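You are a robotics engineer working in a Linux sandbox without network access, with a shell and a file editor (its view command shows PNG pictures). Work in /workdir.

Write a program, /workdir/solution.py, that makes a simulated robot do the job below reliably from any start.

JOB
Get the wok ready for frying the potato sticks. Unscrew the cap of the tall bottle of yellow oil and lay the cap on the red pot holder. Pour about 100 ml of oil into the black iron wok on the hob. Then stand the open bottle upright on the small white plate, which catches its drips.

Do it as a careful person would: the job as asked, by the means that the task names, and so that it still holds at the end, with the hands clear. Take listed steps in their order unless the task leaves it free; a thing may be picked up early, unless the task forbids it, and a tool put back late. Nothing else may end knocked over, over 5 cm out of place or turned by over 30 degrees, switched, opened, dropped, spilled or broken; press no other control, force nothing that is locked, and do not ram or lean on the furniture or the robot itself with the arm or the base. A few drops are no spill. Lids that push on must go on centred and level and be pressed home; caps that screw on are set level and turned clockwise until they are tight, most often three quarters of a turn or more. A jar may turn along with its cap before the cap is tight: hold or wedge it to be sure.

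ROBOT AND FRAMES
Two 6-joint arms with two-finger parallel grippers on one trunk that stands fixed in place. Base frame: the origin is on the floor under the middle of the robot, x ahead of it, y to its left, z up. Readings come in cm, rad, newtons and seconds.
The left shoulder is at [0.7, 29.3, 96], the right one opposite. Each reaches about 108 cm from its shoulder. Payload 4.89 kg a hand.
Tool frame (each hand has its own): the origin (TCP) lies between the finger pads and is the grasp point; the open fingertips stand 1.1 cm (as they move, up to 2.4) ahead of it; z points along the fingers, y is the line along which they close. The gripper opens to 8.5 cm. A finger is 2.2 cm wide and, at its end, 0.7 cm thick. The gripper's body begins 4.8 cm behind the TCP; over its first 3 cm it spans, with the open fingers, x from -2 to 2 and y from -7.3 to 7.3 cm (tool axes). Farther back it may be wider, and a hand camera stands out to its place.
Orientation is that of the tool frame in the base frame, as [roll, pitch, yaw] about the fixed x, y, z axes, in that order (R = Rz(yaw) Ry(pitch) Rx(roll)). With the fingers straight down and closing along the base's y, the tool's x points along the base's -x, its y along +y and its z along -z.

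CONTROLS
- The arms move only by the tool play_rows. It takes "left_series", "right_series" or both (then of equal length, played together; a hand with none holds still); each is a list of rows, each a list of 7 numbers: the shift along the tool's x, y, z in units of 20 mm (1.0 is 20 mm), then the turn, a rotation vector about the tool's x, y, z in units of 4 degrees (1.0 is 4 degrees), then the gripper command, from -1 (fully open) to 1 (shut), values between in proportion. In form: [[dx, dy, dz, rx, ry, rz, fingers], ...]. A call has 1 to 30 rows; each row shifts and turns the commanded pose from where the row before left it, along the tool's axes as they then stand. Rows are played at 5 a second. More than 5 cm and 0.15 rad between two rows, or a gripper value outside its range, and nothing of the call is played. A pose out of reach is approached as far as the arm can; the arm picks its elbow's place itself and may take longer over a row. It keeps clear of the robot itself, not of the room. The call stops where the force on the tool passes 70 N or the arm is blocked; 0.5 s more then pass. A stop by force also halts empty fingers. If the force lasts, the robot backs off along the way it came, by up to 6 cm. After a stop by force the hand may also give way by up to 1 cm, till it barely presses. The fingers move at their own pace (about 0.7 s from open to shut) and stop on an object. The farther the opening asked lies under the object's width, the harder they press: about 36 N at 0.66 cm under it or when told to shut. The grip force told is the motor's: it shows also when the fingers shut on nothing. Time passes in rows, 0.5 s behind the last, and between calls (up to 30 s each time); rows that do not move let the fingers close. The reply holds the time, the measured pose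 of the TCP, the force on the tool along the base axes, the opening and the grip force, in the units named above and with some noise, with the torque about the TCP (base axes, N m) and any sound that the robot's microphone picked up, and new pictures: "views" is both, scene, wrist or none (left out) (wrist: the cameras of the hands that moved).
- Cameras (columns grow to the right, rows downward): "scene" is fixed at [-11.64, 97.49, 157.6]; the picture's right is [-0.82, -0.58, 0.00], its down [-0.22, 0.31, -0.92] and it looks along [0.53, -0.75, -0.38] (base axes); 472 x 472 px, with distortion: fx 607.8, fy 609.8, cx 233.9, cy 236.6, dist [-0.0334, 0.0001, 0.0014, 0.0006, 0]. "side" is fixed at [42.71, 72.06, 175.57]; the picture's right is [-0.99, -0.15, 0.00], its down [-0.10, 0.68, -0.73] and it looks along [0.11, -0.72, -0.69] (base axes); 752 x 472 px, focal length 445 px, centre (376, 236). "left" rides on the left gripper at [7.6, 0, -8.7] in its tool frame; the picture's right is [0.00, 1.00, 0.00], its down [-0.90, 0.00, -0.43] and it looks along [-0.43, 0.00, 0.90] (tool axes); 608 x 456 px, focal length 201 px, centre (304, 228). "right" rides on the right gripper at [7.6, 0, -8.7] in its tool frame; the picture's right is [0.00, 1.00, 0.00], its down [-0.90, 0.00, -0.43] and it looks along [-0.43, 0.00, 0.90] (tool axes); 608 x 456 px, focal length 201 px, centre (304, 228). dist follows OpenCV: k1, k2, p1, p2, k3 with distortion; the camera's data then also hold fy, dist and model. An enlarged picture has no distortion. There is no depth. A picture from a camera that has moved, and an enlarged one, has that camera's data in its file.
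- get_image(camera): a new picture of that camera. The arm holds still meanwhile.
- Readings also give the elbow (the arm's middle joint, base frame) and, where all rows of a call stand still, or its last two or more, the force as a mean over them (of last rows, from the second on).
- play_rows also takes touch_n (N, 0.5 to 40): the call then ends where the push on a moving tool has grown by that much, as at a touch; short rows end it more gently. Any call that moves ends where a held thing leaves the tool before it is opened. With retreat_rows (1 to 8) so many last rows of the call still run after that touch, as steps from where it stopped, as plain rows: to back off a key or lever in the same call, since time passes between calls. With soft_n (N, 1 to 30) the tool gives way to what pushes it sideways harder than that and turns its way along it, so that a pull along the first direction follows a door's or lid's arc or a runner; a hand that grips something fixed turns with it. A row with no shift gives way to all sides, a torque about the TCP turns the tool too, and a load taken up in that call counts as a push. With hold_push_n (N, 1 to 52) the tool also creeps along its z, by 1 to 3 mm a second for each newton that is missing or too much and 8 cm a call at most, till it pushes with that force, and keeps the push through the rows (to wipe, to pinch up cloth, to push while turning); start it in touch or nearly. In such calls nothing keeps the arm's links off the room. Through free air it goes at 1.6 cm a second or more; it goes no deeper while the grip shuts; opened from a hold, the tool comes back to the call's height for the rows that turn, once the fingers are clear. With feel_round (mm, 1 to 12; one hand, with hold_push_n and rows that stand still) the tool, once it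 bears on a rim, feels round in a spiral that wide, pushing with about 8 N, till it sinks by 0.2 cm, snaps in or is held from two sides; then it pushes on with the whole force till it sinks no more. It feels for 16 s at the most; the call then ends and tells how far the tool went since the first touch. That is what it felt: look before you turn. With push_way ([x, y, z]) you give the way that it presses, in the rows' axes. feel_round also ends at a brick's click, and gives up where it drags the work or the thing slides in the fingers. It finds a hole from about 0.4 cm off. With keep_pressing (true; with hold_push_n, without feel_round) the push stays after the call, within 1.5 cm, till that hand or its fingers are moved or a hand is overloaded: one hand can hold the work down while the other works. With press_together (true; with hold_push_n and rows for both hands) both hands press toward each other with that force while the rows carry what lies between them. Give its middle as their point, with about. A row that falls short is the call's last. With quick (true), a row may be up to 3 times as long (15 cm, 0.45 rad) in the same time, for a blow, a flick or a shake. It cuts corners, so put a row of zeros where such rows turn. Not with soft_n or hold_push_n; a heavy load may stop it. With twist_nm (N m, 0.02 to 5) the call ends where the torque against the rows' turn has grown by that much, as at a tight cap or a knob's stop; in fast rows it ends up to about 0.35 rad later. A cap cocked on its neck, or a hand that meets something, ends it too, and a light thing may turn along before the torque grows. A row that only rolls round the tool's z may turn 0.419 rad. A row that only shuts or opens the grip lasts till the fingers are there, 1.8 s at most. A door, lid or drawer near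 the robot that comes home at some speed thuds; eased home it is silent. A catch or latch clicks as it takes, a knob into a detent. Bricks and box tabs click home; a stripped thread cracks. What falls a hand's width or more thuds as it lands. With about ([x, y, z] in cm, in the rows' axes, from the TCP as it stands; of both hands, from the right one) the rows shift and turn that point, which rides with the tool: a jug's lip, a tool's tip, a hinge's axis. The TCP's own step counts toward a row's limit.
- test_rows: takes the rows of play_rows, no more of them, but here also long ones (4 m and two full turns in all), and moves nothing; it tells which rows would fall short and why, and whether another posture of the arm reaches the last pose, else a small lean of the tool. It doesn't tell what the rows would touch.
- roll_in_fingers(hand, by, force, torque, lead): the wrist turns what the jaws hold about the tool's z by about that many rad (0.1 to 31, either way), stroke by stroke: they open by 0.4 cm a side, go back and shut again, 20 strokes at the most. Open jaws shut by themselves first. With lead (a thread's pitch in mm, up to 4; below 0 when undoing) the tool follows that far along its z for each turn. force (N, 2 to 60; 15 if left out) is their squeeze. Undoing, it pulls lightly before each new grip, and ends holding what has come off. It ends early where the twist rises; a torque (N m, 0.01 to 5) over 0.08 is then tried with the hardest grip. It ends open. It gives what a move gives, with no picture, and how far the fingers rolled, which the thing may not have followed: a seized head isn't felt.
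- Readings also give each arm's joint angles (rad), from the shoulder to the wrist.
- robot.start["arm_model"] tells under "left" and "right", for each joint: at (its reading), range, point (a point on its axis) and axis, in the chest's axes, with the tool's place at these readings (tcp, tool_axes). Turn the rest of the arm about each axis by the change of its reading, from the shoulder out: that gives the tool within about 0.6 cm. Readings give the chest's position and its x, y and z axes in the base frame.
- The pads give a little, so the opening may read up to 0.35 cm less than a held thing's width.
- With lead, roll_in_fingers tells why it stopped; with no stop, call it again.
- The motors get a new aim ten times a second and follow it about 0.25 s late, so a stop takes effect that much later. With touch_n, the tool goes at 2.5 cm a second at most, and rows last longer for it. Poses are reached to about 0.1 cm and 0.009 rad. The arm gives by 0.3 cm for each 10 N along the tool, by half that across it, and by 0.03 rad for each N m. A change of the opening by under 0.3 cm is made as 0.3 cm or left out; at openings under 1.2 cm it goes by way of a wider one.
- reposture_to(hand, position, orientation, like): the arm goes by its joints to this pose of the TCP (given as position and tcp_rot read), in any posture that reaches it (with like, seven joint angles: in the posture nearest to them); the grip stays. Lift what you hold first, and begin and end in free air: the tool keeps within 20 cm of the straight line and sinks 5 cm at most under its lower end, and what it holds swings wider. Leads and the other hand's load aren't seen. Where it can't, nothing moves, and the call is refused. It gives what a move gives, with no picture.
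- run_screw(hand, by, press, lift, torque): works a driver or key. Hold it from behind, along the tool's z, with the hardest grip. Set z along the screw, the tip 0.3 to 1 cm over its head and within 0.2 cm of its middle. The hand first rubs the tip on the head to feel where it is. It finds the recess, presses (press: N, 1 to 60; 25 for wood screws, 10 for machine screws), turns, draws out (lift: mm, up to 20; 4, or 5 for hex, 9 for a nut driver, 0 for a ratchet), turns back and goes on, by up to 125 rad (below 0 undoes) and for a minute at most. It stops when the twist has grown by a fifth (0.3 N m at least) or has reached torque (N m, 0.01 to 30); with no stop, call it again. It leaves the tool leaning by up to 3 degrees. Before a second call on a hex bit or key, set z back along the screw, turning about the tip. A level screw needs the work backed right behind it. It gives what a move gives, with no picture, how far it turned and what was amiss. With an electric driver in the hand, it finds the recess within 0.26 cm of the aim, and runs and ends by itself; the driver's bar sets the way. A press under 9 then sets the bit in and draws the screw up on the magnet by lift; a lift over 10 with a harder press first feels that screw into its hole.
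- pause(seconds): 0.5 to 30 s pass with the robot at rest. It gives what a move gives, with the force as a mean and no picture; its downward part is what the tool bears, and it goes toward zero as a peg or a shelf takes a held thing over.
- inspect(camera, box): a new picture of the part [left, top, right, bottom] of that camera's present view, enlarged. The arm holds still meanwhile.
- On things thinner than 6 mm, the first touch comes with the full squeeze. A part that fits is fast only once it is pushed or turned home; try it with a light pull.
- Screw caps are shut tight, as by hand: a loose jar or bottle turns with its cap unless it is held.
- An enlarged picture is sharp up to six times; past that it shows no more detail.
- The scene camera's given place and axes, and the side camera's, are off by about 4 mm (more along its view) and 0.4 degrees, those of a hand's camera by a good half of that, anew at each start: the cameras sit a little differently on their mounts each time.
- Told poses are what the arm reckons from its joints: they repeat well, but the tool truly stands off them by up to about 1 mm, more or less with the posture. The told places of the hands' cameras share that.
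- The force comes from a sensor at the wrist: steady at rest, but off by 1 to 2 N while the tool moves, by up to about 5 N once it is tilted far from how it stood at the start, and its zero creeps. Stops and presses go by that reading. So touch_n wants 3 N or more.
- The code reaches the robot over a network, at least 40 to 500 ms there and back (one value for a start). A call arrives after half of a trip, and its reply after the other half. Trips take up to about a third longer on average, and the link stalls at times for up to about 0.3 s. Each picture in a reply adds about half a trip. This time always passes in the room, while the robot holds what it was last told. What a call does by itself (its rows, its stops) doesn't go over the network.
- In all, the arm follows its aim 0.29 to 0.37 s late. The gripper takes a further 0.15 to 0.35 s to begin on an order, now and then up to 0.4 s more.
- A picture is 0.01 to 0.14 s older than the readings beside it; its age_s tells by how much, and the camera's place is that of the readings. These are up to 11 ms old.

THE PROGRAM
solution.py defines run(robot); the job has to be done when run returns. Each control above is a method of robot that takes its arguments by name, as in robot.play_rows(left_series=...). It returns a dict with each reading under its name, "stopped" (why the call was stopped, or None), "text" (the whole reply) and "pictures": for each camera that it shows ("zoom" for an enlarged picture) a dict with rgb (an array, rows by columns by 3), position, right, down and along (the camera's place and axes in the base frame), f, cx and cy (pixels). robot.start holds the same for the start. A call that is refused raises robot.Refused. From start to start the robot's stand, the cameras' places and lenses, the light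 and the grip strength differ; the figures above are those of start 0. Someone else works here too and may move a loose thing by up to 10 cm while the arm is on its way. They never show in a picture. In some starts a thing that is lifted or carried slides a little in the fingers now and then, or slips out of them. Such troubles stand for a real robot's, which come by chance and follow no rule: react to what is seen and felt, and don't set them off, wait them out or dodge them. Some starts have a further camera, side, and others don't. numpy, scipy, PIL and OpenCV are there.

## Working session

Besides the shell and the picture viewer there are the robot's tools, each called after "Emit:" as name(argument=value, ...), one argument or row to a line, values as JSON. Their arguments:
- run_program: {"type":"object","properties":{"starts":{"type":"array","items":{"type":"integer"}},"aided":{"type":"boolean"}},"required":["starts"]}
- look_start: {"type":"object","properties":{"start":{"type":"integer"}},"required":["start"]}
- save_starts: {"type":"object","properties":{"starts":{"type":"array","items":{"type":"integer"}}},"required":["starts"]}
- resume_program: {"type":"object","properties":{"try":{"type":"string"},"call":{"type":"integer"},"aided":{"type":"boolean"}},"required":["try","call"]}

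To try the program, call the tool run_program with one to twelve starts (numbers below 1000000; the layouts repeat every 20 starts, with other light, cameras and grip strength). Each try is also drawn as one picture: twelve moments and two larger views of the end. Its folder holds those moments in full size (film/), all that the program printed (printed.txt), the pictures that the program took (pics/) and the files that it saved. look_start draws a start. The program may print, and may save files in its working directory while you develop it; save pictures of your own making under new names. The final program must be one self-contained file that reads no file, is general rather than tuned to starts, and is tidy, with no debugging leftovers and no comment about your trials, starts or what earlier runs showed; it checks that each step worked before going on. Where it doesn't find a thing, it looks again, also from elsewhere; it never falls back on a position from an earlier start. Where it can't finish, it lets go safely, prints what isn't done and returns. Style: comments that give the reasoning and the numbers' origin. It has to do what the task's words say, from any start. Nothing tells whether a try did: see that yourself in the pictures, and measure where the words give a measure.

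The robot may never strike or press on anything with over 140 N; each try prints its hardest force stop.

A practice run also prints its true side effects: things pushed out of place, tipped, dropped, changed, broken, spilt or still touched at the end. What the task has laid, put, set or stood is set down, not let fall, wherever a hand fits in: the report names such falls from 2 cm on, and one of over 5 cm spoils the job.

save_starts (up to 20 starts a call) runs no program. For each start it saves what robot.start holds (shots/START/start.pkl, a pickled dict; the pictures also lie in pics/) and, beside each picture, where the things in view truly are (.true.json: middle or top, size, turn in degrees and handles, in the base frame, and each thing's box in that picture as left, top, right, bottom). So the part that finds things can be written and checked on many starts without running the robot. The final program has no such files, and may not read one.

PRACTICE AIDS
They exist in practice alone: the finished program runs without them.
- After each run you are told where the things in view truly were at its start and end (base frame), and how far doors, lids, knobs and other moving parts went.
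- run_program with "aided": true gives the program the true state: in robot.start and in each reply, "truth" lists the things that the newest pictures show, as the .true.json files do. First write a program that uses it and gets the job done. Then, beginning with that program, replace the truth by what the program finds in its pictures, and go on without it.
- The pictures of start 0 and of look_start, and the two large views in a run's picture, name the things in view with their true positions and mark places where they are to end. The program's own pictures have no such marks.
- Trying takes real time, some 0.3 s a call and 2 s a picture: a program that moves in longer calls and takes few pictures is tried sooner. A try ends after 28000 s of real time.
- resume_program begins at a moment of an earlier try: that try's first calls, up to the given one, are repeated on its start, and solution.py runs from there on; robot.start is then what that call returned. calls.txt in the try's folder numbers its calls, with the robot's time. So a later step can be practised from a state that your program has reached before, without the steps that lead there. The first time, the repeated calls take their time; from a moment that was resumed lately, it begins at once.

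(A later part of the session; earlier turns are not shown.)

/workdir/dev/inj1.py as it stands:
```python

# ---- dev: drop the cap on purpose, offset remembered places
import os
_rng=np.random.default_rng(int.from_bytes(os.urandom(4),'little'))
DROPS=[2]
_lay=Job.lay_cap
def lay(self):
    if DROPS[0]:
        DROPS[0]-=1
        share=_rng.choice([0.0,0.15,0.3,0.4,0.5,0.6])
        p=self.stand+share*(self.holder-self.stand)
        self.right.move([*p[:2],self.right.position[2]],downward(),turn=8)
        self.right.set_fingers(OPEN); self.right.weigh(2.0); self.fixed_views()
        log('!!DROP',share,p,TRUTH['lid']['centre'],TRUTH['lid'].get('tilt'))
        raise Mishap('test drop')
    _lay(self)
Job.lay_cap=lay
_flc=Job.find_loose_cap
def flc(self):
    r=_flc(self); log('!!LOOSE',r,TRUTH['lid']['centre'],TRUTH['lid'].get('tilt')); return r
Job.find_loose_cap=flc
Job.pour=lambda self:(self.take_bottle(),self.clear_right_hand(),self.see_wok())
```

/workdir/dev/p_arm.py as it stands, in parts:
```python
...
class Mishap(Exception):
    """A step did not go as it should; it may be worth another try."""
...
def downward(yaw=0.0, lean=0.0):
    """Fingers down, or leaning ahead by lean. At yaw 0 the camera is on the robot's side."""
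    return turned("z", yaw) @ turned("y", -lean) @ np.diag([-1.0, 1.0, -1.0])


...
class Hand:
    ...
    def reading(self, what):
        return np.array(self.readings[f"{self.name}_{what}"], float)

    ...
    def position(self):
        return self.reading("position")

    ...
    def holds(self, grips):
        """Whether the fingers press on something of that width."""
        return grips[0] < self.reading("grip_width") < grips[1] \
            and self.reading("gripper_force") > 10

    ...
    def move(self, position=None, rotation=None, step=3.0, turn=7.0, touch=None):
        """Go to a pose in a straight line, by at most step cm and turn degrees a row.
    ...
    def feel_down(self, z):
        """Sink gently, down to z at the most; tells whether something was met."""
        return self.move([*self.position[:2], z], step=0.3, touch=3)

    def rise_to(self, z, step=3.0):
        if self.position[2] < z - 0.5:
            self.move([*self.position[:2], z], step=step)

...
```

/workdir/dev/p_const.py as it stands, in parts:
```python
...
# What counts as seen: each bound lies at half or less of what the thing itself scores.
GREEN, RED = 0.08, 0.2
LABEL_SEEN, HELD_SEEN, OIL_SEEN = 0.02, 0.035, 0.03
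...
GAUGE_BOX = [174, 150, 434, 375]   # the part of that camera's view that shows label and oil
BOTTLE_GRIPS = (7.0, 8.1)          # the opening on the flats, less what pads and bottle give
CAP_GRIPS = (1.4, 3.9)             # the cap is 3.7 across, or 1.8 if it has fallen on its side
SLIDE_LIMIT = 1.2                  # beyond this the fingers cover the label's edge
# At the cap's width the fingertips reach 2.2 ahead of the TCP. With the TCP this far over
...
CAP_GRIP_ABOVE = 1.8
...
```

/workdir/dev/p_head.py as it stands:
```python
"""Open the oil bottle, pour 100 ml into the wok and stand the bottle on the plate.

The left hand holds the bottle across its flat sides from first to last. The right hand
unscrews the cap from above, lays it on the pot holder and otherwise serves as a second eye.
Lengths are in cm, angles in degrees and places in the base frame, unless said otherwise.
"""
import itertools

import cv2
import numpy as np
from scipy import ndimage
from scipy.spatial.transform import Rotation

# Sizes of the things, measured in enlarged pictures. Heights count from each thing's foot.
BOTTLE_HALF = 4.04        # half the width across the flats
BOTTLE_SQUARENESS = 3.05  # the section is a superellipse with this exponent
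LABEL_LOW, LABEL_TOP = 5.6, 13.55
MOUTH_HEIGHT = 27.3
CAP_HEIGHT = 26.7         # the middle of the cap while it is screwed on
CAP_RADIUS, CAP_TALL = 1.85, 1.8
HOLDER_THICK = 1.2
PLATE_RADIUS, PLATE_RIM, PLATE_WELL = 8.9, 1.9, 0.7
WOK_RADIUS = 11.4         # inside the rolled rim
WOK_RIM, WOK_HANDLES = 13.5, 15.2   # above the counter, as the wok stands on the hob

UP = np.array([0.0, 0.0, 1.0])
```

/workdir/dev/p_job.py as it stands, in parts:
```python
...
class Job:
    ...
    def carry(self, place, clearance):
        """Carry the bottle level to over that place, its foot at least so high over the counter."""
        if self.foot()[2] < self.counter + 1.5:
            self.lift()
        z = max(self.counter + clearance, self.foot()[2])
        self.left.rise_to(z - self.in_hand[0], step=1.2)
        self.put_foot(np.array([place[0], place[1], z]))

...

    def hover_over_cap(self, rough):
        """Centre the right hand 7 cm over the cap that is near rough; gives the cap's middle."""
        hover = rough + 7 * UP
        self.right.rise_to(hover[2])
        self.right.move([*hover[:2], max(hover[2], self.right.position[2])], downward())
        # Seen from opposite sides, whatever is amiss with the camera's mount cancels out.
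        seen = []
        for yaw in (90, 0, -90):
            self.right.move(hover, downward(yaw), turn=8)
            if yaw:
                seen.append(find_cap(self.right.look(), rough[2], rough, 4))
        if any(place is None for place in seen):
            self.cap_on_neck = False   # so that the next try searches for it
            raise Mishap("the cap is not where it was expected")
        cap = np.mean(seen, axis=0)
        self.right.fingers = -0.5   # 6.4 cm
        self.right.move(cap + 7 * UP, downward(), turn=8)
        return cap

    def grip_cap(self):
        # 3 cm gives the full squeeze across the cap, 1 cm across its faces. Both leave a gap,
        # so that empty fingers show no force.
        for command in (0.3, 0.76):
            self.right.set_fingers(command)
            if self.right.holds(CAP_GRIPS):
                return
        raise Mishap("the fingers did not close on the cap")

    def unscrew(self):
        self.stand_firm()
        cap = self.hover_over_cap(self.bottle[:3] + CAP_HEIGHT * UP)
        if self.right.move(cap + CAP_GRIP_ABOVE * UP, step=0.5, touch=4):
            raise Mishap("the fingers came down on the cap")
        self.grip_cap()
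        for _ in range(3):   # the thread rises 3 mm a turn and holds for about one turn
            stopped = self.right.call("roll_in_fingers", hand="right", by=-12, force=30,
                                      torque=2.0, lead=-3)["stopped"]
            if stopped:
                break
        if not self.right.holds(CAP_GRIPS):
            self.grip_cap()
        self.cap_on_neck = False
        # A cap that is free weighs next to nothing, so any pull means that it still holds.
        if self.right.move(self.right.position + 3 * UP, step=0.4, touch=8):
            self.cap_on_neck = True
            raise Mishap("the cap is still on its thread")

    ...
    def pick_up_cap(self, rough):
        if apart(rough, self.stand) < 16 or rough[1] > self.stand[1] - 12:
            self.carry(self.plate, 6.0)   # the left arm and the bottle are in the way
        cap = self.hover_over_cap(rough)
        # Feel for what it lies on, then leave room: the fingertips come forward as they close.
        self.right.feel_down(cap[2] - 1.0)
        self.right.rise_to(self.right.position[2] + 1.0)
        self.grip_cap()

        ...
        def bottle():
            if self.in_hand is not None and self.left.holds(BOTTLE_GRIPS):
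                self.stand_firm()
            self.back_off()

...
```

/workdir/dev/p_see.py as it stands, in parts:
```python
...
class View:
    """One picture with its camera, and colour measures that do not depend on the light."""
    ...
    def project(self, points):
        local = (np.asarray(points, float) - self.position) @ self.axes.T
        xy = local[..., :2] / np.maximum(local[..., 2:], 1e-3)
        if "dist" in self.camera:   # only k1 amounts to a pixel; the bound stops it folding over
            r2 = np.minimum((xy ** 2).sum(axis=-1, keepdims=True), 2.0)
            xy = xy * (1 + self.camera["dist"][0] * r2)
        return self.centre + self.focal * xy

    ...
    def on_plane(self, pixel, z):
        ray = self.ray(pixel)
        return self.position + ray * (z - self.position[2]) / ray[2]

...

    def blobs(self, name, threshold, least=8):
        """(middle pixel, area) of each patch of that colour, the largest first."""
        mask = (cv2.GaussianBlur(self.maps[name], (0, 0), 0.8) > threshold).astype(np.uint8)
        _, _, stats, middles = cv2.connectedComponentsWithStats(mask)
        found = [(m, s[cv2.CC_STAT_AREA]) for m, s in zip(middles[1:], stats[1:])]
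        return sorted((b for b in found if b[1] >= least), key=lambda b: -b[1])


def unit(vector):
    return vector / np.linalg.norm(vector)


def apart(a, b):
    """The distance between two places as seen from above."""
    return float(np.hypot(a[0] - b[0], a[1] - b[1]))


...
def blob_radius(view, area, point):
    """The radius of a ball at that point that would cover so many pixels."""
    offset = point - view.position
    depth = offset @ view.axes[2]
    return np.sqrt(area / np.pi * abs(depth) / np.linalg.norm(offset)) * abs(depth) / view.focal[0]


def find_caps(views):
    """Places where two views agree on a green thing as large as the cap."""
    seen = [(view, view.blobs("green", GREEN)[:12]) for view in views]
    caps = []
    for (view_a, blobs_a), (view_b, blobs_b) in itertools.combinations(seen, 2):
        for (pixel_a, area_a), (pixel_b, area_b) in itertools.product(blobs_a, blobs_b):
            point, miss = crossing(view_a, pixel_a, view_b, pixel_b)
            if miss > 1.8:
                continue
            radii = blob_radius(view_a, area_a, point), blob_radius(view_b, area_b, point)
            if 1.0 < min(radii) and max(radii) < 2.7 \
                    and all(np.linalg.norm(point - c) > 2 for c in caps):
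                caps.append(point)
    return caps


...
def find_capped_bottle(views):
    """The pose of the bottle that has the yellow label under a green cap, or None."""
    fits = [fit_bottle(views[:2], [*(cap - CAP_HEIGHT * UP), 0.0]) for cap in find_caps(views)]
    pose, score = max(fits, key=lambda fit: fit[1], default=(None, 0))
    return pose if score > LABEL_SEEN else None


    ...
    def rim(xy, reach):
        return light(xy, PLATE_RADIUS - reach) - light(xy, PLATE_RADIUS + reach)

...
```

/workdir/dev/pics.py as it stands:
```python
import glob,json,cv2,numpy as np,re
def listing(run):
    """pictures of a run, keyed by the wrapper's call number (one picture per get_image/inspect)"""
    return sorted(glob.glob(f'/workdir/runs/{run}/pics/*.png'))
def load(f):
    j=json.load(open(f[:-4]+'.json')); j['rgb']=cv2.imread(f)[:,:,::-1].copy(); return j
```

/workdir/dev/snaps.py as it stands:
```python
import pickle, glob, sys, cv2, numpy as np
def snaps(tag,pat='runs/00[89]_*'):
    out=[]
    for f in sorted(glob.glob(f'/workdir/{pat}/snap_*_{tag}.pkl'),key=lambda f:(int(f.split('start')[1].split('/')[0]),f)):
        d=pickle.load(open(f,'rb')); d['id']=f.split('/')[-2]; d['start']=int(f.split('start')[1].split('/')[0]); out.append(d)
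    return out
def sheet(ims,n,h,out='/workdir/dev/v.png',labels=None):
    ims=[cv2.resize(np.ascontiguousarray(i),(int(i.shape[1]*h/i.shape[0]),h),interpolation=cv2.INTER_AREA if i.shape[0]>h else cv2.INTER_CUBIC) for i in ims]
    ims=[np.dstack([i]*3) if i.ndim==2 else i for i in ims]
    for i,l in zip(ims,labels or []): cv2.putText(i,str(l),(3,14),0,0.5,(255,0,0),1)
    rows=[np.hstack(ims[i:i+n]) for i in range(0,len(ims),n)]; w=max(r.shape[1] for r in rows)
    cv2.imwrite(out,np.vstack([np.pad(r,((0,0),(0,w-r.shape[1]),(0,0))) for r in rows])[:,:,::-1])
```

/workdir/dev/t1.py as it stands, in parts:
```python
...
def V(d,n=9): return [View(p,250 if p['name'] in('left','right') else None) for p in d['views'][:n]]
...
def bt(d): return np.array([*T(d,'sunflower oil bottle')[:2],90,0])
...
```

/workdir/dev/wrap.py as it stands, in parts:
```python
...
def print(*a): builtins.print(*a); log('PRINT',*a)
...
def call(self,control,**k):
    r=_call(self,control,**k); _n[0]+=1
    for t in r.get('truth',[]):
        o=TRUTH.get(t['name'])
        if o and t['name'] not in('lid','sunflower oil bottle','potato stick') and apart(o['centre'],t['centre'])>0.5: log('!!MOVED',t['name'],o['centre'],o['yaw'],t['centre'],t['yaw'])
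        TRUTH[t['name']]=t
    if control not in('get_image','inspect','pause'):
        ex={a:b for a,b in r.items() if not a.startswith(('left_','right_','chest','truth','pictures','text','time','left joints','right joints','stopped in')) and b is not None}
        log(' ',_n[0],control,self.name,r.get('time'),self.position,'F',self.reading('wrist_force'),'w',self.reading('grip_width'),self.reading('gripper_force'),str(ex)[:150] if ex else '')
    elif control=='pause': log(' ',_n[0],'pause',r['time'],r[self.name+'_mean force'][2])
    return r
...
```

View /workdir/dev/v.png

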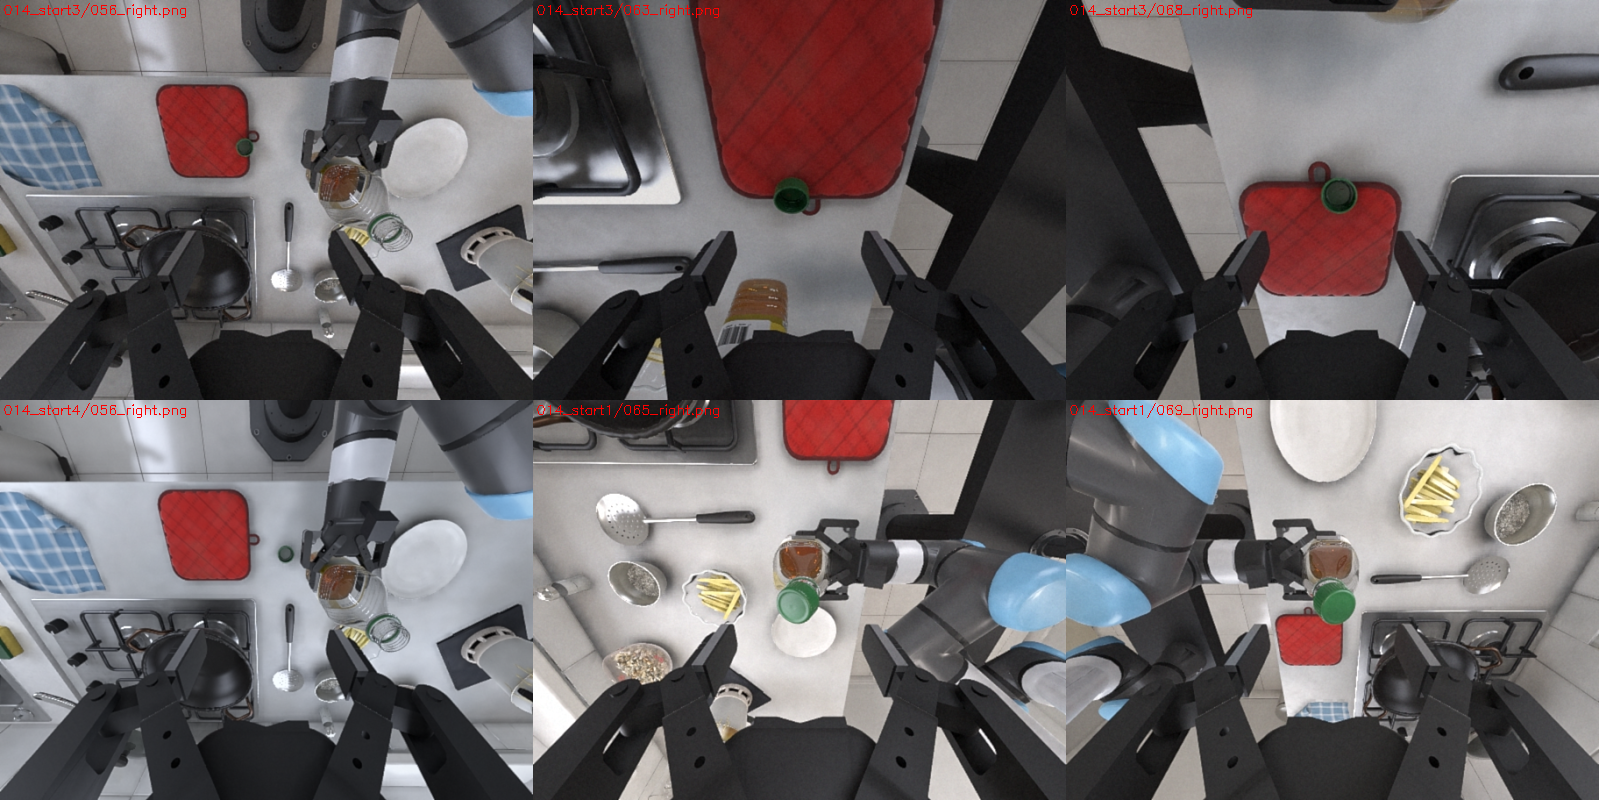

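```bash
cd /workdir; cat > dev/t11.py <<'EOF'
import sys; sys.path.insert(0,'/workdir/dev')
import numpy as np, glob
src=''.join(open('/workdir/dev/'+f).read() for f in ('p_head.py','p_const.py','p_see.py')); exec(src)
from pics import load
np.set_printoptions(precision=2,suppress=True,linewidth=200)
def hulls(v,th):
    mask=(cv2.GaussianBlur(v.maps['green'],(0,0),0.8)>th).astype(np.uint8)
    out=[]
    for c in cv2.findContours(mask,cv2.RETR_EXTERNAL,cv2.CHAIN_APPROX_SIMPLE)[0]:
        m=cv2.moments(cv2.convexHull(c))
        if m['m00']>8: out.append((np.array([m['m10'],m['m01']])/m['m00'],m['m00']))
    return sorted(out,key=lambda b:-b[1])
T={3:([53.1,-12.8,91.9],53,68),4:([59.1,-8.9,90.9],53,58),5:([60.9,-7.7,90.9],52,58),1:([62.7,-.2,117.7],52,69),6:([55.3,-5.4,90.9],52,72),0:([72.7,-19.1,91.5],50,60)}
for s,(t,a,b) in T.items():
    t=np.array(t); print('start',s)
    for f in sorted(glob.glob(f'/workdir/runs/014_start{s}/pics/*.png')):
        n=int(f.split('/')[-1][:3])
        if not a<=n<=b+3 or 'zoom' in f: continue
        v=View(load(f)); uv=v.project(t); row=[]
        for th in (0.08,0.06,0.04,0.03):
            H=hulls(v,th); c=[(p,ar) for p,ar in H if apart(v.on_plane(p,t[2]),t)<3]
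            row.append('%d:'%len(H)+(str((v.on_plane(c[0][0],t[2])-t)[:2])+' r%.2f'%blob_radius(v,c[0][1],t) if c else '-'))
        print('  ',f.split('/')[-1],' | '.join(row))
EOF
python3 dev/t11.py
```

```text
start 3
   053_right.png 2:[ 0.42 -1.9 ] r0.48 | 1:[-0.16 -0.67] r1.46 | 2:[ 0.02 -0.48] r1.67 | 2:[ 0.02 -0.46] r1.68
   056_right.png 3:[0.37 0.74] r0.87 | 4:[-0.    0.15] r1.45 | 4:[ 0.07 -0.02] r1.64 | 4:[ 0.09 -0.03] r1.67
   058_right.png 3:[0.16 0.04] r1.55 | 3:[0.11 0.07] r1.64 | 3:[0.12 0.08] r1.71 | 3:[0.13 0.11] r1.73
   059_scene.png 0:- | 0:- | 1:- | 2:-
   060_side.png 2:[-1.36 -1.11] r0.94 | 2:[-1.33 -1.08] r0.99 | 2:[-1.32 -1.07] r1.13 | 3:[-1.28 -1.05] r1.16
   063_right.png 1:[0.05 0.24] r1.79 | 1:[0.06 0.24] r1.82 | 1:[0.06 0.27] r1.87 | 1:[0.06 0.28] r1.88
   068_right.png 1:[-0.   -0.33] r1.78 | 1:[-0.02 -0.31] r1.81 | 1:[-0.01 -0.28] r1.84 | 1:[-0.01 -0.28] r1.85
start 4
   053_right.png 1:[ 0.02 -1.51] r0.34 | 1:[ 0.07 -1.47] r0.46 | 3:[ 0.01 -1.48] r0.58 | 3:[-0.01 -1.5 ] r0.62
   056_right.png 2:- | 3:[1.29 0.97] r0.36 | 4:[0.15 0.16] r1.62 | 4:[0.14 0.11] r1.71
   058_right.png 3:[0.67 1.13] r0.84 | 4:[0.54 1.01] r1.03 | 3:[0.19 0.14] r1.69 | 3:[0.16 0.12] r1.78
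   059_scene.png 1:[-0.52 -1.41] r1.26 | 1:[-0.56 -1.39] r1.38 | 1:[-0.46 -1.36] r1.53 | 3:[-0.54 -1.44] r1.61
   060_side.png 2:[0.19 0.22] r1.43 | 2:[0.08 0.14] r1.52 | 2:[0.12 0.02] r1.63 | 12:[0.09 0.06] r1.70
start 5
   052_right.png 1:[ 0.22 -0.09] r1.44 | 1:[ 0.15 -0.05] r1.56 | 2:[ 0.14 -0.01] r1.69 | 2:[0.13 0.  ] r1.78
   055_right.png 2:- | 4:[-0.67 -0.47] r0.69 | 4:[0.16 0.13] r1.66 | 4:[0.17 0.19] r1.73
   057_right.png 3:[0.68 1.7 ] r0.62 | 5:[0.71 1.61] r0.76 | 3:[0.16 0.51] r1.65 | 3:[0.18 0.49] r1.75
   058_scene.png 0:- | 0:- | 2:- | 3:-
   059_side.png 0:- | 1:- | 4:[0.66 1.52] r0.45 | 4:[0.63 1.56] r0.47
start 1
   052_right.png 1:[-1.14  0.  ] r1.52 | 1:[-1.09 -0.01] r1.60 | 2:[-1.05 -0.02] r1.67 | 3:[-0.99  0.01] r1.73
   054_right.png 3:[-0.96  0.07] r1.45 | 3:[-0.94  0.09] r1.51 | 3:[-0.91  0.11] r1.56 | 3:[-0.91  0.14] r1.60
   057_right.png 3:[-0.81 -0.21] r1.30 | 3:[-0.8  -0.23] r1.34 | 3:[-0.59 -0.05] r1.47 | 3:[-0.57 -0.04] r1.50
   058_scene.png 1:[-0.19  1.11] r1.07 | 1:[-0.18  1.08] r1.23 | 3:[-0.17  1.14] r1.42 | 4:[-0.27  1.24] r1.51
   059_side.png 1:[0.25 0.31] r1.47 | 1:[0.23 0.35] r1.67 | 2:[0.2  0.29] r1.87 | 31:[0.14 0.36] r1.96
   065_right.png 1:[-0.75 -0.78] r1.46 | 3:[-0.67 -0.66] r1.59 | 2:[-0.29 -0.46] r1.94 | 1:[-0.34 -0.56] r2.03
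   069_right.png 1:[-0.27  0.5 ] r1.85 | 1:[-0.26  0.52] r1.89 | 2:[-0.25  0.57] r1.95 | 1:[-0.29  0.69] r2.02
start 6
   052_right.png 2:[ 0.04 -0.13] r1.46 | 2:[ 0.02 -0.14] r1.55 | 2:[-0.01 -0.11] r1.64 | 3:[ 0.01 -0.09] r1.69
   055_right.png 3:[-0.02  0.16] r1.58 | 4:[0.   0.16] r1.69 | 4:[-0.02  0.14] r1.79 | 4:[0.01 0.14] r1.84
   057_right.png 3:[-0.08 -0.01] r1.64 | 3:[-0.12  0.06] r1.75 | 3:[-0.09  0.04] r1.84 | 3:[-0.07  0.08] r1.89
   058_scene.png 1:[-0.38 -1.07] r1.29 | 1:[-0.11 -0.88] r1.50 | 3:[-0.09 -0.84] r1.62 | 8:[-0.08 -0.8 ] r1.73
   059_side.png 1:[-0.31 -0.21] r1.60 | 1:[-0.35 -0.15] r1.67 | 4:[-0.29 -0.2 ] r1.78 | 5:[-0.31 -0.21] r1.84
   067_right.png 1:[-0.17  0.2 ] r1.74 | 1:[-0.16  0.1 ] r1.81 | 1:[-0.15  0.09] r1.87 | 1:[-0.15  0.09] r1.89
   071_right.png 1:[ 0.23 -0.04] r1.74 | 1:[0.23 0.03] r1.82 | 1:[0.23 0.05] r1.86 | 1:[0.22 0.06] r1.89
start 0
   050_side.png 1:[ 0.69 -0.51] r1.25 | 2:[ 0.63 -0.44] r1.37 | 4:[ 0.66 -0.35] r1.61 | 5:[ 0.6  -0.39] r1.66
   053_right.png 1:[ 0.43 -0.41] r1.49 | 1:[ 0.38 -0.32] r1.63 | 2:[ 0.4  -0.28] r1.83 | 2:[ 0.33 -0.27] r1.90
   055_right.png 1:[ 0.44 -0.13] r1.42 | 2:[ 0.42 -0.21] r1.60 | 4:[ 0.41 -0.25] r1.81 | 4:[ 0.36 -0.22] r1.93
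   058_right.png 3:[ 0.14 -0.04] r1.40 | 3:[ 0.14 -0.1 ] r1.58 | 3:[ 0.13 -0.12] r1.79 | 3:[ 0.1  -0.17] r1.91
   059_scene.png 0:- | 0:- | 1:- | 1:-
   060_side.png 1:[ 0.71 -0.44] r1.23 | 2:[ 0.64 -0.29] r1.38 | 4:[ 0.68 -0.32] r1.56 | 5:[ 0.64 -0.39] r1.65
```

```bash
cd /workdir; python3 - <<'EOF'
def sub(fn, a, b):
    s=open(fn).read(); assert s.count(a)==1,(fn,a,s.count(a)); open(fn,'w').write(s.replace(a,b))
C,S,A,J='dev/p_const.py','dev/p_see.py','dev/p_arm.py','dev/p_job.py'
s=open(S).read()
a=s.index("    def blobs(self"); b=s.index("def unit(")
s=s[:a]+'''    def green_patches(self):
        """(middle pixel, area) of the larger green patches, the largest first.

        Each counts with its convex hull, as a cap lying upside down is green only at its rim.
        """
        mask = (cv2.GaussianBlur(self.maps["green"], (0, 0), 0.8) > GREEN).astype(np.uint8)
        outlines, _ = cv2.findContours(mask, cv2.RETR_EXTERNAL, cv2.CHAIN_APPROX_SIMPLE)
        hulls = sorted((cv2.moments(cv2.convexHull(outline)) for outline in outlines),
                       key=lambda hull: -hull["m00"])
        return [(np.array([hull["m10"], hull["m01"]]) / hull["m00"], hull["m00"])
                for hull in hulls[:12] if hull["m00"] > 8]


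'''+s[b:]
s=s.replace('view.blobs("green", GREEN)[:12]','view.green_patches()').replace('view.blobs("green", GREEN)','view.green_patches()')
s=s.replace('blobs_a','patches_a').replace('blobs_b','patches_b').replace('blob_radius','patch_radius')
s=s.replace("1.2 < patch_radius(view, area, point) < 2.7","1.2 < patch_radius(view, area, point) < 3.0")
open(S,'w').write(s)
sub(C,"GREEN, RED = 0.08, 0.2","GREEN, RED = 0.04, 0.2")
sub(C,"""BOTTLE_GRIPS = (7.0, 8.1)          # the opening on the flats, less what pads and bottle give
CAP_GRIPS = (1.4, 3.9)             # the cap is 3.7 across, or 1.8 if it has fallen on its side
""","""BOTTLE_GRIPS = [(7.0, 8.1)]        # the opening on the flats, less what pads and bottle give
CAP_GRIPS = [(3.3, 3.9), (1.4, 2.1)]   # across the cap, or on its faces if it lies on its side
""")
sub(A,'''        """Whether the fingers press on something of that width."""
        return grips[0] < self.reading("grip_width") < grips[1] \\
            and self.reading("gripper_force") > 10''','''        """Whether the fingers press on something of a width in one of these ranges."""
        return any(low < self.reading("grip_width") < high for low, high in grips) \\
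            and self.reading("gripper_force") > 10''')
sub(J,'''    def hover_over_cap(self, rough):
        """Centre the right hand 7 cm over the cap that is near rough; gives the cap's middle."""
        hover = rough + 7 * UP
''','''    def hover_over_cap(self, rough, height):
        """Centre the right hand so high over the cap that is near rough; gives its middle."""
        hover = rough + height * UP
''')
sub(J,"self.right.move(cap + 7 * UP, downward(), turn=8)","self.right.move(cap + height * UP, downward(), turn=8)")
sub(J,"self.hover_over_cap(self.bottle[:3] + CAP_HEIGHT * UP)","self.hover_over_cap(self.bottle[:3] + CAP_HEIGHT * UP, 7.0)")
sub(J,'''        if apart(rough, self.stand) < 16 or rough[1] > self.stand[1] - 12:
            self.carry(self.plate, 6.0)   # the left arm and the bottle are in the way
        cap = self.hover_over_cap(rough)
        # Feel for what it lies on, then leave room: the fingertips come forward as they close.
        self.right.feel_down(cap[2] - 1.0)
        self.right.rise_to(self.right.position[2] + 1.0)
''','''        if apart(rough, self.wok) < WOK_RADIUS + 7:   # the gripper is 7.3 to either side
            raise Mishap("the cap has rolled out of reach, under the wok")
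        if apart(rough, self.stand) < 16 or rough[1] > self.stand[1] - 12:
            self.carry(self.plate, 6.0)   # the left arm and the bottle are in the way
        cap = self.hover_over_cap(rough, WOK_HANDLES)
        # Feel for what it lies on, then leave room: the fingertips come forward as they close.
        self.right.feel_down(self.counter)
        if self.right.position[2] > cap[2] + CAP_GRIP_ABOVE + 1.0:
            raise Mishap("something is in the way of the fallen cap")
        self.right.rise_to(self.right.position[2] + 1.0)
''')
sub(J,'''            if self.right.holds(CAP_GRIPS):
                return
        raise Mishap("the fingers did not close on the cap")''','''            if self.right.holds(CAP_GRIPS):
                return
        raise Mishap("the fingers did not close on the cap")''')
EOF
dev/build.sh wrap.py inj1.py; cat dev/t1.py | head -30; ls shots | wc -l
```

```text
1100 ../solution.py
import sys,time; sys.path.insert(0,'/workdir/dev')
from snaps import *
for f in ('p_head','p_const','p_see'): exec(open(f'/workdir/dev/{f}.py').read())
np.set_printoptions(precision=2,suppress=True,linewidth=200)
def V(d,n=9): return [View(p,250 if p['name'] in('left','right') else None) for p in d['views'][:n]]
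def T(d,n): return np.array(d['truth'][n]['centre'])
def bt(d): return np.array([*T(d,'sunflower oil bottle')[:2],90,0])
if __name__=='__main__':
  for d in snaps('survey'):
    v=V(d); t=time.time(); caps=find_caps(v)
    fits=[fit_bottle(v[:2],c-CAP_HEIGHT*UP) for c in caps]; p,s=max(fits,key=lambda f:f[1])
    h=find_holder(v[:2],p[2]); pl,pr=find_plate(v[:2],p[2]); w,wr=find_wok(v[:2],p[2])
    print(d['start'],len(caps),p-bt(d),np.array(sorted(f[1] for f in fits)[::-1][:2]),'H',(h-T(d,'pot holder'))[:2],'P',(pl-T(d,'side plate'))[:2],round(pr,2),'W',(w-T(d,'iron wok'))[:2],round(wr,2),round(time.time()-t,1))
20
```

```bash
cd /workdir; cat > dev/t12.py <<'EOF'
import sys,time,glob; sys.path.insert(0,'/workdir/dev')
from t1 import *
from pics import load
for d in snaps('survey'):
    v=V(d); t=time.time(); caps=find_caps(v[:2]); p=find_capped_bottle(v[:2]); t=time.time()-t
    c2=find_caps(v); p2=find_capped_bottle(v)
    print(d['start'],len(caps),None if p is None else p-bt(d),round(t,1),len(c2),None if p2 is None else p2-bt(d), [ (c-T(d,'lid')).round(1) for c in caps if apart(c,bt(d))<3 and c[2]>110])
EOF
python3 dev/t12.py 2>&1 | tail -22
```

```text
1 1 [-0.    0.35 -0.22  0.  ] 0.1 2 [-0.    0.35 -0.22  0.  ] [array([-0.2,  0.2, -0.6])]
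2 1 [ 0.62  0.06 -0.31  0.  ] 0.0 1 [ 0.62  0.06 -0.31  0.  ] [array([ 0.4,  0.1, -0.6])]
3 1 [0.14 0.01 0.08 0.  ] 0.1 2 [0.14 0.   0.09 0.  ] [array([ 0.1,  0.1, -0.3])]
4 1 [-0.   -0.24  0.27  0.  ] 0.1 2 [-0.   -0.24  0.27  0.  ] [array([-0.1, -0.3, -0.2])]
5 1 [-0.14 -0.33  0.87  0.  ] 0.0 2 [-0.14 -0.33  0.87  0.  ] [array([-0.5, -0.2,  0.3])]
6 1 [ 0.49  0.27 -0.29  0.  ] 0.1 1 [ 0.49  0.27 -0.29  0.  ] [array([ 0.3, -0. , -0.3])]
7 1 [ 0.29 -0.47 -0.05  0.  ] 0.1 4 [ 0.29 -0.47 -0.05  0.  ] [array([ 0.1, -0.4, -0.4])]
8 1 [-0.51 -0.25  0.24  0.  ] 0.0 2 [-0.51 -0.25  0.24  0.  ] [array([-0.6, -0.2, -0.3])]
9 1 [ 0.06 -0.1  -0.11  0.  ] 0.0 1 [ 0.06 -0.1  -0.11  0.  ] [array([-0.1, -0.1, -0.5])]
10 1 [-0.11 -0.02  0.17  0.  ] 0.0 2 [-0.11 -0.02  0.17  0.  ] [array([-0.2, -0. , -0.3])]
11 1 [ 0.04 -0.21 -0.01  0.  ] 0.0 2 [ 0.04 -0.21 -0.01  0.  ] [array([-0.3, -0.2, -0.2])]
12 1 [-0.2  -0.3   0.42  0.  ] 0.0 1 [-0.2  -0.3   0.42  0.  ] [array([-0.4, -0.3, -0.1])]
```

Emit:
run_program(
  starts=[0,1,3,4,5],
  aided=true,
)

```text
start 0: the program ran to its end; ended at 233 s after 122 calls; force stops 0; side effects: none; picture: runs/015_start0/film.png
truly, at the start (base frame, cm): sunflower oil bottle middle [60.0, 7.0, 103.6], turned -90.0 degrees; iron wok middle [79.0, -23.5, 100.0], turned 38.0 degrees; side plate middle [56.0, 27.0, 91.0], turned -90.0 degrees; lid middle [60.0, 7.0, 116.7], turned -90.0 degrees
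truly, at the end (base frame, cm): sunflower oil bottle middle [56.1, 26.8, 104.3], turned -74.0 degrees; iron wok middle [79.0, -23.5, 100.0], turned 38.0 degrees; side plate middle [56.0, 27.0, 91.0], turned -90.0 degrees; lid middle [51.0, -21.0, 91.9], turned 164.0 degrees; pot holder middle [51.0, -19.9, 90.6], turned 0.0 degrees; potato stick middle [74.0, 17.5, 93.3], turned 58.0 degrees; potato stick middle [76.1, 14.5, 92.9], turned -2.0 degrees; potato stick middle [75.6, 12.7, 92.2], turned -17.0 degrees; potato stick middle [76.9, 16.7, 92.3], turned -23.0 degrees; potato stick middle [76.9, 15.8, 92.0], turned -21.0 degrees; potato stick middle [76.3, 13.6, 91.9], turned -15.0 degrees; scalloped glass bowl middle [77.0, 15.5, 92.6], turned -90.0 degrees; potato stick middle [77.6, 18.2, 92.0], turned -22.0 degrees; potato stick middle [76.7, 11.5, 92.5], turned -5.0 degrees
truly, parts that move: top drawer slides from 0 (shut) to 475 (open) mm: 0 at the start, 0 to 0 on the way, 0 at the end; right lid clamp turns from 0 (shut) to 115 (open) degrees: -0 at the start, -0 to -0 on the way, -0 at the end
While laying the cap on the pot holder: test drop.
While laying the cap on the pot holder: test drop.
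Done: about 0 ml poured.

start 1: the program ran to its end; ended at 226 s after 119 calls; force stops 0; side effects: oil/cap was dropped, not set down; picture: runs/015_start1/film.png
truly, at the start (base frame, cm): sunflower oil bottle middle [65.0, 2.0, 103.6], turned -90.0 degrees; iron wok middle [84.0, -28.5, 100.0], turned 38.0 degrees; side plate middle [61.0, 22.0, 91.0], turned -90.0 degrees; lid middle [65.0, 2.0, 116.7], turned -90.0 degrees; pot holder middle [56.0, -25.0, 90.6], turned 0.0 degrees
truly, at the end (base frame, cm): sunflower oil bottle middle [60.7, 22.1, 104.3], turned -78.0 degrees; iron wok middle [84.0, -28.5, 100.0], turned 38.0 degrees; side plate middle [61.0, 22.0, 91.0], turned -90.0 degrees; lid middle [55.0, -26.1, 91.9], turned 172.0 degrees; pot holder middle [56.0, -25.1, 90.6], turned 0.0 degrees; potato stick middle [79.0, 12.5, 93.3], turned 58.0 degrees; potato stick middle [81.1, 9.5, 92.9], turned -2.0 degrees; potato stick middle [81.9, 11.7, 92.3], turned -23.0 degrees; potato stick middle [80.6, 7.7, 92.2], turned -17.0 degrees
truly, parts that move: right lid clamp turns from 0 (shut) to 115 (open) degrees: -0 at the start, -0 to -0 on the way, -0 at the end; top drawer slides from 0 (shut) to 475 (open) mm: 0 at the start, 0 to 0 on the way, 0 at the end; front lid clamp turns from 0 (shut) to 115 (open) degrees: -0 at the start, -0 to -0 on the way, -0 at the end
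While laying the cap on the pot holder: test drop.
While laying the cap on the pot holder: test drop.
Done: about 0 ml poured.

start 3: the program ran to its end; ended at 258 s after 123 calls; force stops 0; side effects: oil/cap was dropped, not set down; picture: runs/015_start3/film.png
truly, at the start (base frame, cm): sunflower oil bottle middle [60.0, 7.0, 103.6], turned -90.0 degrees; iron wok middle [79.0, -23.5, 100.0], turned 38.0 degrees; side plate middle [56.0, 27.0, 91.0], turned -90.0 degrees; lid middle [60.0, 7.0, 116.7], turned -90.0 degrees; pot holder middle [51.0, -20.0, 90.6], turned 0.0 degrees
truly, at the end (base frame, cm): sunflower oil bottle middle [58.0, 5.0, 103.6], turned -91.0 degrees; iron wok middle [79.0, -23.5, 100.0], turned 38.0 degrees; side plate middle [56.0, 27.0, 91.0], turned -90.0 degrees; lid middle [56.1, -9.0, 90.9], turned -27.0 degrees; pot holder middle [51.1, -20.0, 90.6], turned 0.0 degrees; potato stick middle [74.0, 17.5, 93.3], turned 58.0 degrees; potato stick middle [76.7, 11.5, 92.5], turned -5.0 degrees; skimmer middle [83.5, -1.5, 90.9], turned 2.0 degrees; potato stick middle [75.6, 12.7, 92.2], turned -17.0 degrees; potato stick middle [76.1, 14.5, 92.9], turned -2.0 degrees; potato stick middle [76.3, 13.6, 91.9], turned -15.0 degrees; potato stick middle [76.9, 15.8, 92.0], turned -21.0 degrees; potato stick middle [76.9, 16.7, 92.3], turned -23.0 degrees; scalloped glass bowl middle [77.0, 15.5, 92.6], turned -90.0 degrees; potato stick middle [77.5, 14.5, 92.1], turned -19.0 degrees
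While laying the cap on the pot holder: test drop.
While laying the cap on the pot holder: test drop.
While laying the cap on the pot holder: the fingers did not close on the cap.
While laying the cap on the pot holder: the fingers did not close on the cap.
Not done: laying the cap on the pot holder; pouring 100 ml into the wok; standing the bottle on the plate.

start 4: the program ran to its end; ended at 178 s after 96 calls; force stops 0; side effects: oil/cap on the floor; picture: runs/015_start4/film.png
truly, at the start (base frame, cm): sunflower oil bottle middle [65.0, 2.0, 103.6], turned -90.0 degrees; iron wok middle [84.0, -28.5, 100.0], turned 38.0 degrees; side plate middle [61.0, 22.0, 91.0], turned -90.0 degrees; lid middle [65.0, 2.0, 116.7], turned -90.0 degrees
truly, at the end (base frame, cm): sunflower oil bottle middle [62.1, -0.1, 103.6], turned -92.0 degrees; iron wok middle [84.0, -28.5, 100.0], turned 38.0 degrees; side plate middle [61.0, 22.0, 91.0], turned -90.0 degrees; potato stick middle [79.0, 12.5, 93.3], turned 58.0 degrees; potato stick middle [81.7, 6.5, 92.5], turned -5.0 degrees; potato stick middle [80.6, 7.7, 92.2], turned -17.0 degrees; potato stick middle [81.1, 9.5, 92.9], turned -2.0 degrees; potato stick middle [81.3, 8.6, 91.9], turned -15.0 degrees; pot holder middle [56.0, -25.0, 90.6], turned 0.0 degrees; potato stick middle [82.5, 9.5, 92.1], turned -19.0 degrees; potato stick middle [82.2, 6.1, 91.0], turned -2.0 degrees; potato stick middle [81.9, 10.8, 92.0], turned -21.0 degrees; scalloped glass bowl middle [82.0, 10.5, 92.6], turned -90.0 degrees; potato stick middle [81.9, 11.7, 92.3], turned -23.0 degrees; potato stick middle [82.6, 13.2, 92.0], turned -22.0 degrees; potato stick middle [84.1, 11.7, 92.3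], turned -21.0 degrees
truly, parts that move: right lid clamp turns from 0 (shut) to 115 (open) degrees: -0 at the start, -0 to -0 on the way, -0 at the end
While laying the cap on the pot holder: test drop.
While laying the cap on the pot holder: the cap is not where it was expected.
While laying the cap on the pot holder: the cap is not where it was expected.
While laying the cap on the pot holder: the cap is not where it was expected.
Not done: laying the cap on the pot holder; pouring 100 ml into the wok; standing the bottle on the plate.

start 5: the program ran to its end; ended at 261 s after 120 calls; force stops 0; side effects: oil/cap was dropped, not set down; picture: runs/015_start5/film.png
truly, at the start (base frame, cm): sunflower oil bottle middle [65.0, 7.0, 103.6], turned -90.0 degrees; iron wok middle [84.0, -23.5, 100.0], turned 38.0 degrees; side plate middle [61.0, 27.0, 91.0], turned -90.0 degrees; lid middle [65.0, 7.0, 116.7], turned -90.0 degrees
truly, at the end (base frame, cm): sunflower oil bottle middle [61.2, 26.6, 104.3], turned -75.0 degrees; iron wok middle [84.0, -23.5, 100.0], turned 38.0 degrees; side plate middle [61.0, 27.0, 91.0], turned -90.0 degrees; lid middle [55.5, -21.9, 91.9], turned 161.0 degrees; pot holder middle [56.0, -20.1, 90.6], turned 0.0 degrees; potato stick middle [79.0, 17.5, 93.3], turned 58.0 degrees; potato stick middle [81.1, 14.5, 92.9], turned -2.0 degrees; potato stick middle [80.6, 12.7, 92.2], turned -17.0 degrees; potato stick middle [81.9, 16.7, 92.3], turned -23.0 degrees; potato stick middle [81.9, 15.8, 92.0], turned -21.0 degrees
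truly, parts that move: right lid clamp turns from 0 (shut) to 115 (open) degrees: -0 at the start, -0 to -0 on the way, -0 at the end; top drawer slides from 0 (shut) to 475 (open) mm: 0 at the start, 0 to 0 on the way, 0 at the end; front lid clamp turns from 0 (shut) to 115 (open) degrees: -0 at the start, -0 to -0 on the way, -0 at the end
While laying the cap on the pot holder: test drop.
While laying the cap on the pot holder: test drop.
Done: about 0 ml poured.
```

```bash
cd /workdir; for s in 0 1 3 4 5; do echo == $s; grep -E "^(!!)" runs/015_start$s/log.txt | cut -c1-150 | head -8; done; grep -A17 "LOOSE" runs/015_start3/log.txt | cut -c1-130 | sed -n 19,37p
```

```text
== 0
!!DROP 0.6 [ 53.7  -10.6   90.81] [50.7, -11.6, 91.8] 176
!!LOOSE [ 50.7  -11.59  92.27] [50.7, -11.6, 91.8] 176
!!DROP 0.0 [58.06  5.31 89.92] [58.2, 5.5, 118.3] 180
!!LOOSE None [58.2, 5.5, 118.3] 180
== 1
!!DROP 0.6 [ 58.17 -15.39  90.62] [56.5, -15.5, 91.7] 180
!!LOOSE [ 55.86 -15.51  91.64] [56.5, -15.5, 91.7] 180
!!DROP 0.4 [ 59.56 -10.29  90.38] [59.6, -10.4, 90.9] 180
!!LOOSE [ 58.99 -10.34  92.63] [59.6, -10.4, 90.9] 180
== 3
!!DROP 0.6 [ 53.84 -10.65  90.83] [50.6, -15.3, 92.9] 90
!!LOOSE [ 50.36 -14.37  95.24] [50.6, -15.3, 92.9] 90
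!!DROP 0.3 [55.86 -2.79 90.41] [56.0, -11.5, 91.5] 160
!!LOOSE [ 56.04 -11.45  92.22] [56.0, -11.5, 91.5] 160
!!LOOSE [ 56.15 -10.14  91.67] [56.1, -10.0, 90.9] 180
== 4
!!DROP 0.3 [60.22 -7.9  90.34] [55.0, -10.5, 91.8] 90
!!LOOSE None [55.0, -10.5, 91.8] 90
!!LOOSE None [55.0, -10.5, 91.8] 90
!!LOOSE None [55.0, -10.5, 91.8] 90
== 5
!!DROP 0.6 [ 57.16 -11.59  91.15] [61.2, -7.1, 90.9] 180
!!LOOSE [61.21 -7.21 91.67] [61.2, -7.1, 90.9] 180
!!DROP 0.6 [ 57.16 -11.59  91.15] [57.9, -10.7, 91.6] 157
!!LOOSE [ 58.73 -10.26  90.25] [57.9, -10.7, 91.6] 157
--
!!LOOSE [ 56.04 -11.45  92.22] [56.0, -11.5, 91.5] 160
  75 play_rows right 155.7 [ 56.04 -11.43 122.82] F [ 0.  -0.6 -0.4] w 8.52 0.0 
  76 play_rows right 158.9 [ 55.97 -11.49 107.51] F [0.2 0.4 0.6] w 8.52 0.0 
FIND_CAP 77 [ 56.13 -11.55  92.22] err [ 0.13 -0.05  0.72]
  78 play_rows right 162.6 [ 56.1  -11.42 107.38] F [-0.4  0.1  0.1] w 8.52 0.1 
  79 play_rows right 166.0 [ 56.07 -11.43 107.37] F [ 0.4 -0.4  0.3] w 8.52 0.0 
FIND_CAP 80 [ 56.01 -11.3   92.22] err [0.01 0.2  0.72]
  81 play_rows right 169.6 [ 56.07 -11.46 107.38] F [-0.3  0.1  0.3] w 6.4 0.0 
  82 play_rows right 176.4 [ 56.03 -11.42  98.4 ] F [-0.7  0.5  0.6] w 6.4 0.1 
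  83 play_rows right 181.2 [ 56.03 -11.4   92.97] F [0.1 0.  1.5] w 6.44 0.1 {'stopped': "stopped in row 20 (right hand): the forc
  84 play_rows right 182.2 [ 55.99 -11.41  93.98] F [-0.6  0.   0.1] w 6.4 0.1 
  85 play_rows right 184.2 [ 56.01 -11.44  94.19] F [-0.6 -1.2  6.1] w 2.68 2.2 
  86 play_rows right 185.6 [ 56.02 -11.47  93.99] F [0.  0.9 0.2] w 1.08 0.0 {'stopped': 'stopped in row 1 (right hand): the held 
PRINT While laying the cap on the pot holder: the fingers did not close on the cap.
  87 play_rows right 188.2 [ 56.02 -11.46  94.01] F [0.3 0.8 0.5] w 8.52 0.0 
  88 play_rows right 191.0 [ 56.01 -11.53 122.76] F [-0.4  0.1 -0.5] w 8.52 0.1 
  89 play_rows right 193.0 [ 57.86   5.15 122.77] F [-0.4  0.3  1. ] w 8.52 0.0 
  91 play_rows right 195.3 [ 54.58  -8.11 122.75] F [ 0.1  0.4 -0.1] w 8.52 0.0 
```

```bash
cd /workdir; python3 - <<'EOF'
import pickle,glob
s=pickle.load(open('shots/0/start.pkl','rb'))
for j in s['arm_model']['right']['joints'] if 'joints' in s['arm_model']['right'] else s['arm_model']['right']: print(j)
EOF
sed -n 28,36p runs/013_start14/calls.txt | cut -c1-260; python3 - <<'EOF'
import json,numpy as np,glob
EOF
```

```text
at
range
point
axis
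slides
tcp
tool_axes
28 45.5 s play_rows
29 47.2 s play_rows
30 49.8 s play_rows
31 73.5 s roll_in_fingers
32 75.9 s play_rows
33 78.6 s play_rows
34 81.6 s play_rows
35 83.4 s play_rows
36 84.7 s play_rows
```

```bash
cd /workdir; python3 - <<'EOF'
import pickle,glob,json,numpy as np
s=pickle.load(open('shots/0/start.pkl','rb'))
print(s['arm_model']['right']['range'])
EOF
sed -i "s/'w',self.reading('grip_width')/'j',round(float(np.degrees(self.reading('joint angles')[6]))),'w',self.reading('grip_width')/" dev/wrap.py; grep -h " roll_in" runs/01[345]*/log.txt | cut -c1-230 | awk '{$1="";print}' | sed 's/.*F \[/[/' | sort | uniq | head -24 | cut -c1-170
```

```text
[[-2.96706, 2.96706], [-1.65806, 1.95477], [0.0, 0.0], [0.03491, 2.86234], [-1.15192, 4.76475], [-2.96706, 2.96706], [-3.05433, 3.05433]]
[ 0. 0.1 -0.2] w 3.63 36.8 {'stopped': 'it has come off its thread and is still held', 'fingers rolled': -6.283, 'strokes': 3}
[ 0.1 -0.2 -0.7] w 3.65 35.4 {'stopped': 'it has come off its thread and is still held', 'fingers rolled': -6.283, 'strokes': 3}
[ 0.1 -0.4 -0.7] w 3.64 42.4 {'stopped': 'it has come off its thread and is still held', 'fingers rolled': -6.283, 'strokes': 3}
[ 0.1 0.6 -0.5] w 3.64 39.4 {'stopped': 'it has come off its thread and is still held', 'fingers rolled': -6.283, 'strokes': 3}
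[ 0.2 -0.2 -1. ] w 3.64 42.7 {'stopped': 'it has come off its thread and is still held', 'fingers rolled': -6.283, 'strokes': 3}
[ 0.3 0.1 -0.8] w 3.65 35.8 {'stopped': 'it has come off its thread and is still held', 'fingers rolled': -6.283, 'strokes': 3}
[-0.1 -0.4 -0.2] w 3.64 35.8 {'stopped': 'it has come off its thread and is still held', 'fingers rolled': -6.283, 'strokes': 3}
[-0.1 0. -0.2] w 3.64 47.5 {'stopped': 'it has come off its thread and is still held', 'fingers rolled': -6.283, 'strokes': 3}
[-0.1 0.1 0. ] w 3.64 35.4 {'stopped': 'it has come off its thread and is still held', 'fingers rolled': -6.283, 'strokes': 3}
[-0.2 0. -0.7] w 3.63 37.3 {'stopped': 'it has come off its thread and is still held', 'fingers rolled': -6.283, 'strokes': 3}
[-0.2 0.3 -0.4] w 3.64 40.2 {'stopped': 'it has come off its thread and is still held', 'fingers rolled': -6.283, 'strokes': 3}
[-0.3 -0.5 -0.3] w 3.64 37.3 {'stopped': 'it has come off its thread and is still held', 'fingers rolled': -6.283, 'strokes': 3}
[-0.3 -0.8 0. ] w 3.7 44.5 {'stopped': 'it has come off its thread and is still held', 'fingers rolled': -6.283, 'strokes': 3}
[-0.5 -0.2 -0.5] w 3.63 44.0 {'stopped': 'it has come off its thread and is still held', 'fingers rolled': -6.283, 'strokes': 3}
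[-0.6 0.3 0.2] w 3.64 47.4 {'stopped': 'it has come off its thread and is still held', 'fingers rolled': -6.283, 'strokes': 3}
[-0.8 -0.1 -0.1] w 3.64 41.0 {'stopped': 'it has come off its thread and is still held', 'fingers rolled': -6.283, 'strokes': 3}
[-0.8 -0.3 -0.3] w 3.64 48.2 {'stopped': 'it has come off its thread and is still held', 'fingers rolled': -6.283, 'strokes': 3}
[-0.8 0. 0.5] w 3.64 35.6 {'stopped': 'it has come off its thread and is still held', 'fingers rolled': -3.142, 'strokes': 2}
[-1. -0.1 -0.5] w 3.63 43.8 {'stopped': 'it has come off its thread and is still held', 'fingers rolled': -6.283, 'strokes': 3}
[0.1 0. 0. ] w 3.64 44.0 {'stopped': 'it has come off its thread and is still held', 'fingers rolled': -6.283, 'strokes': 3}
```

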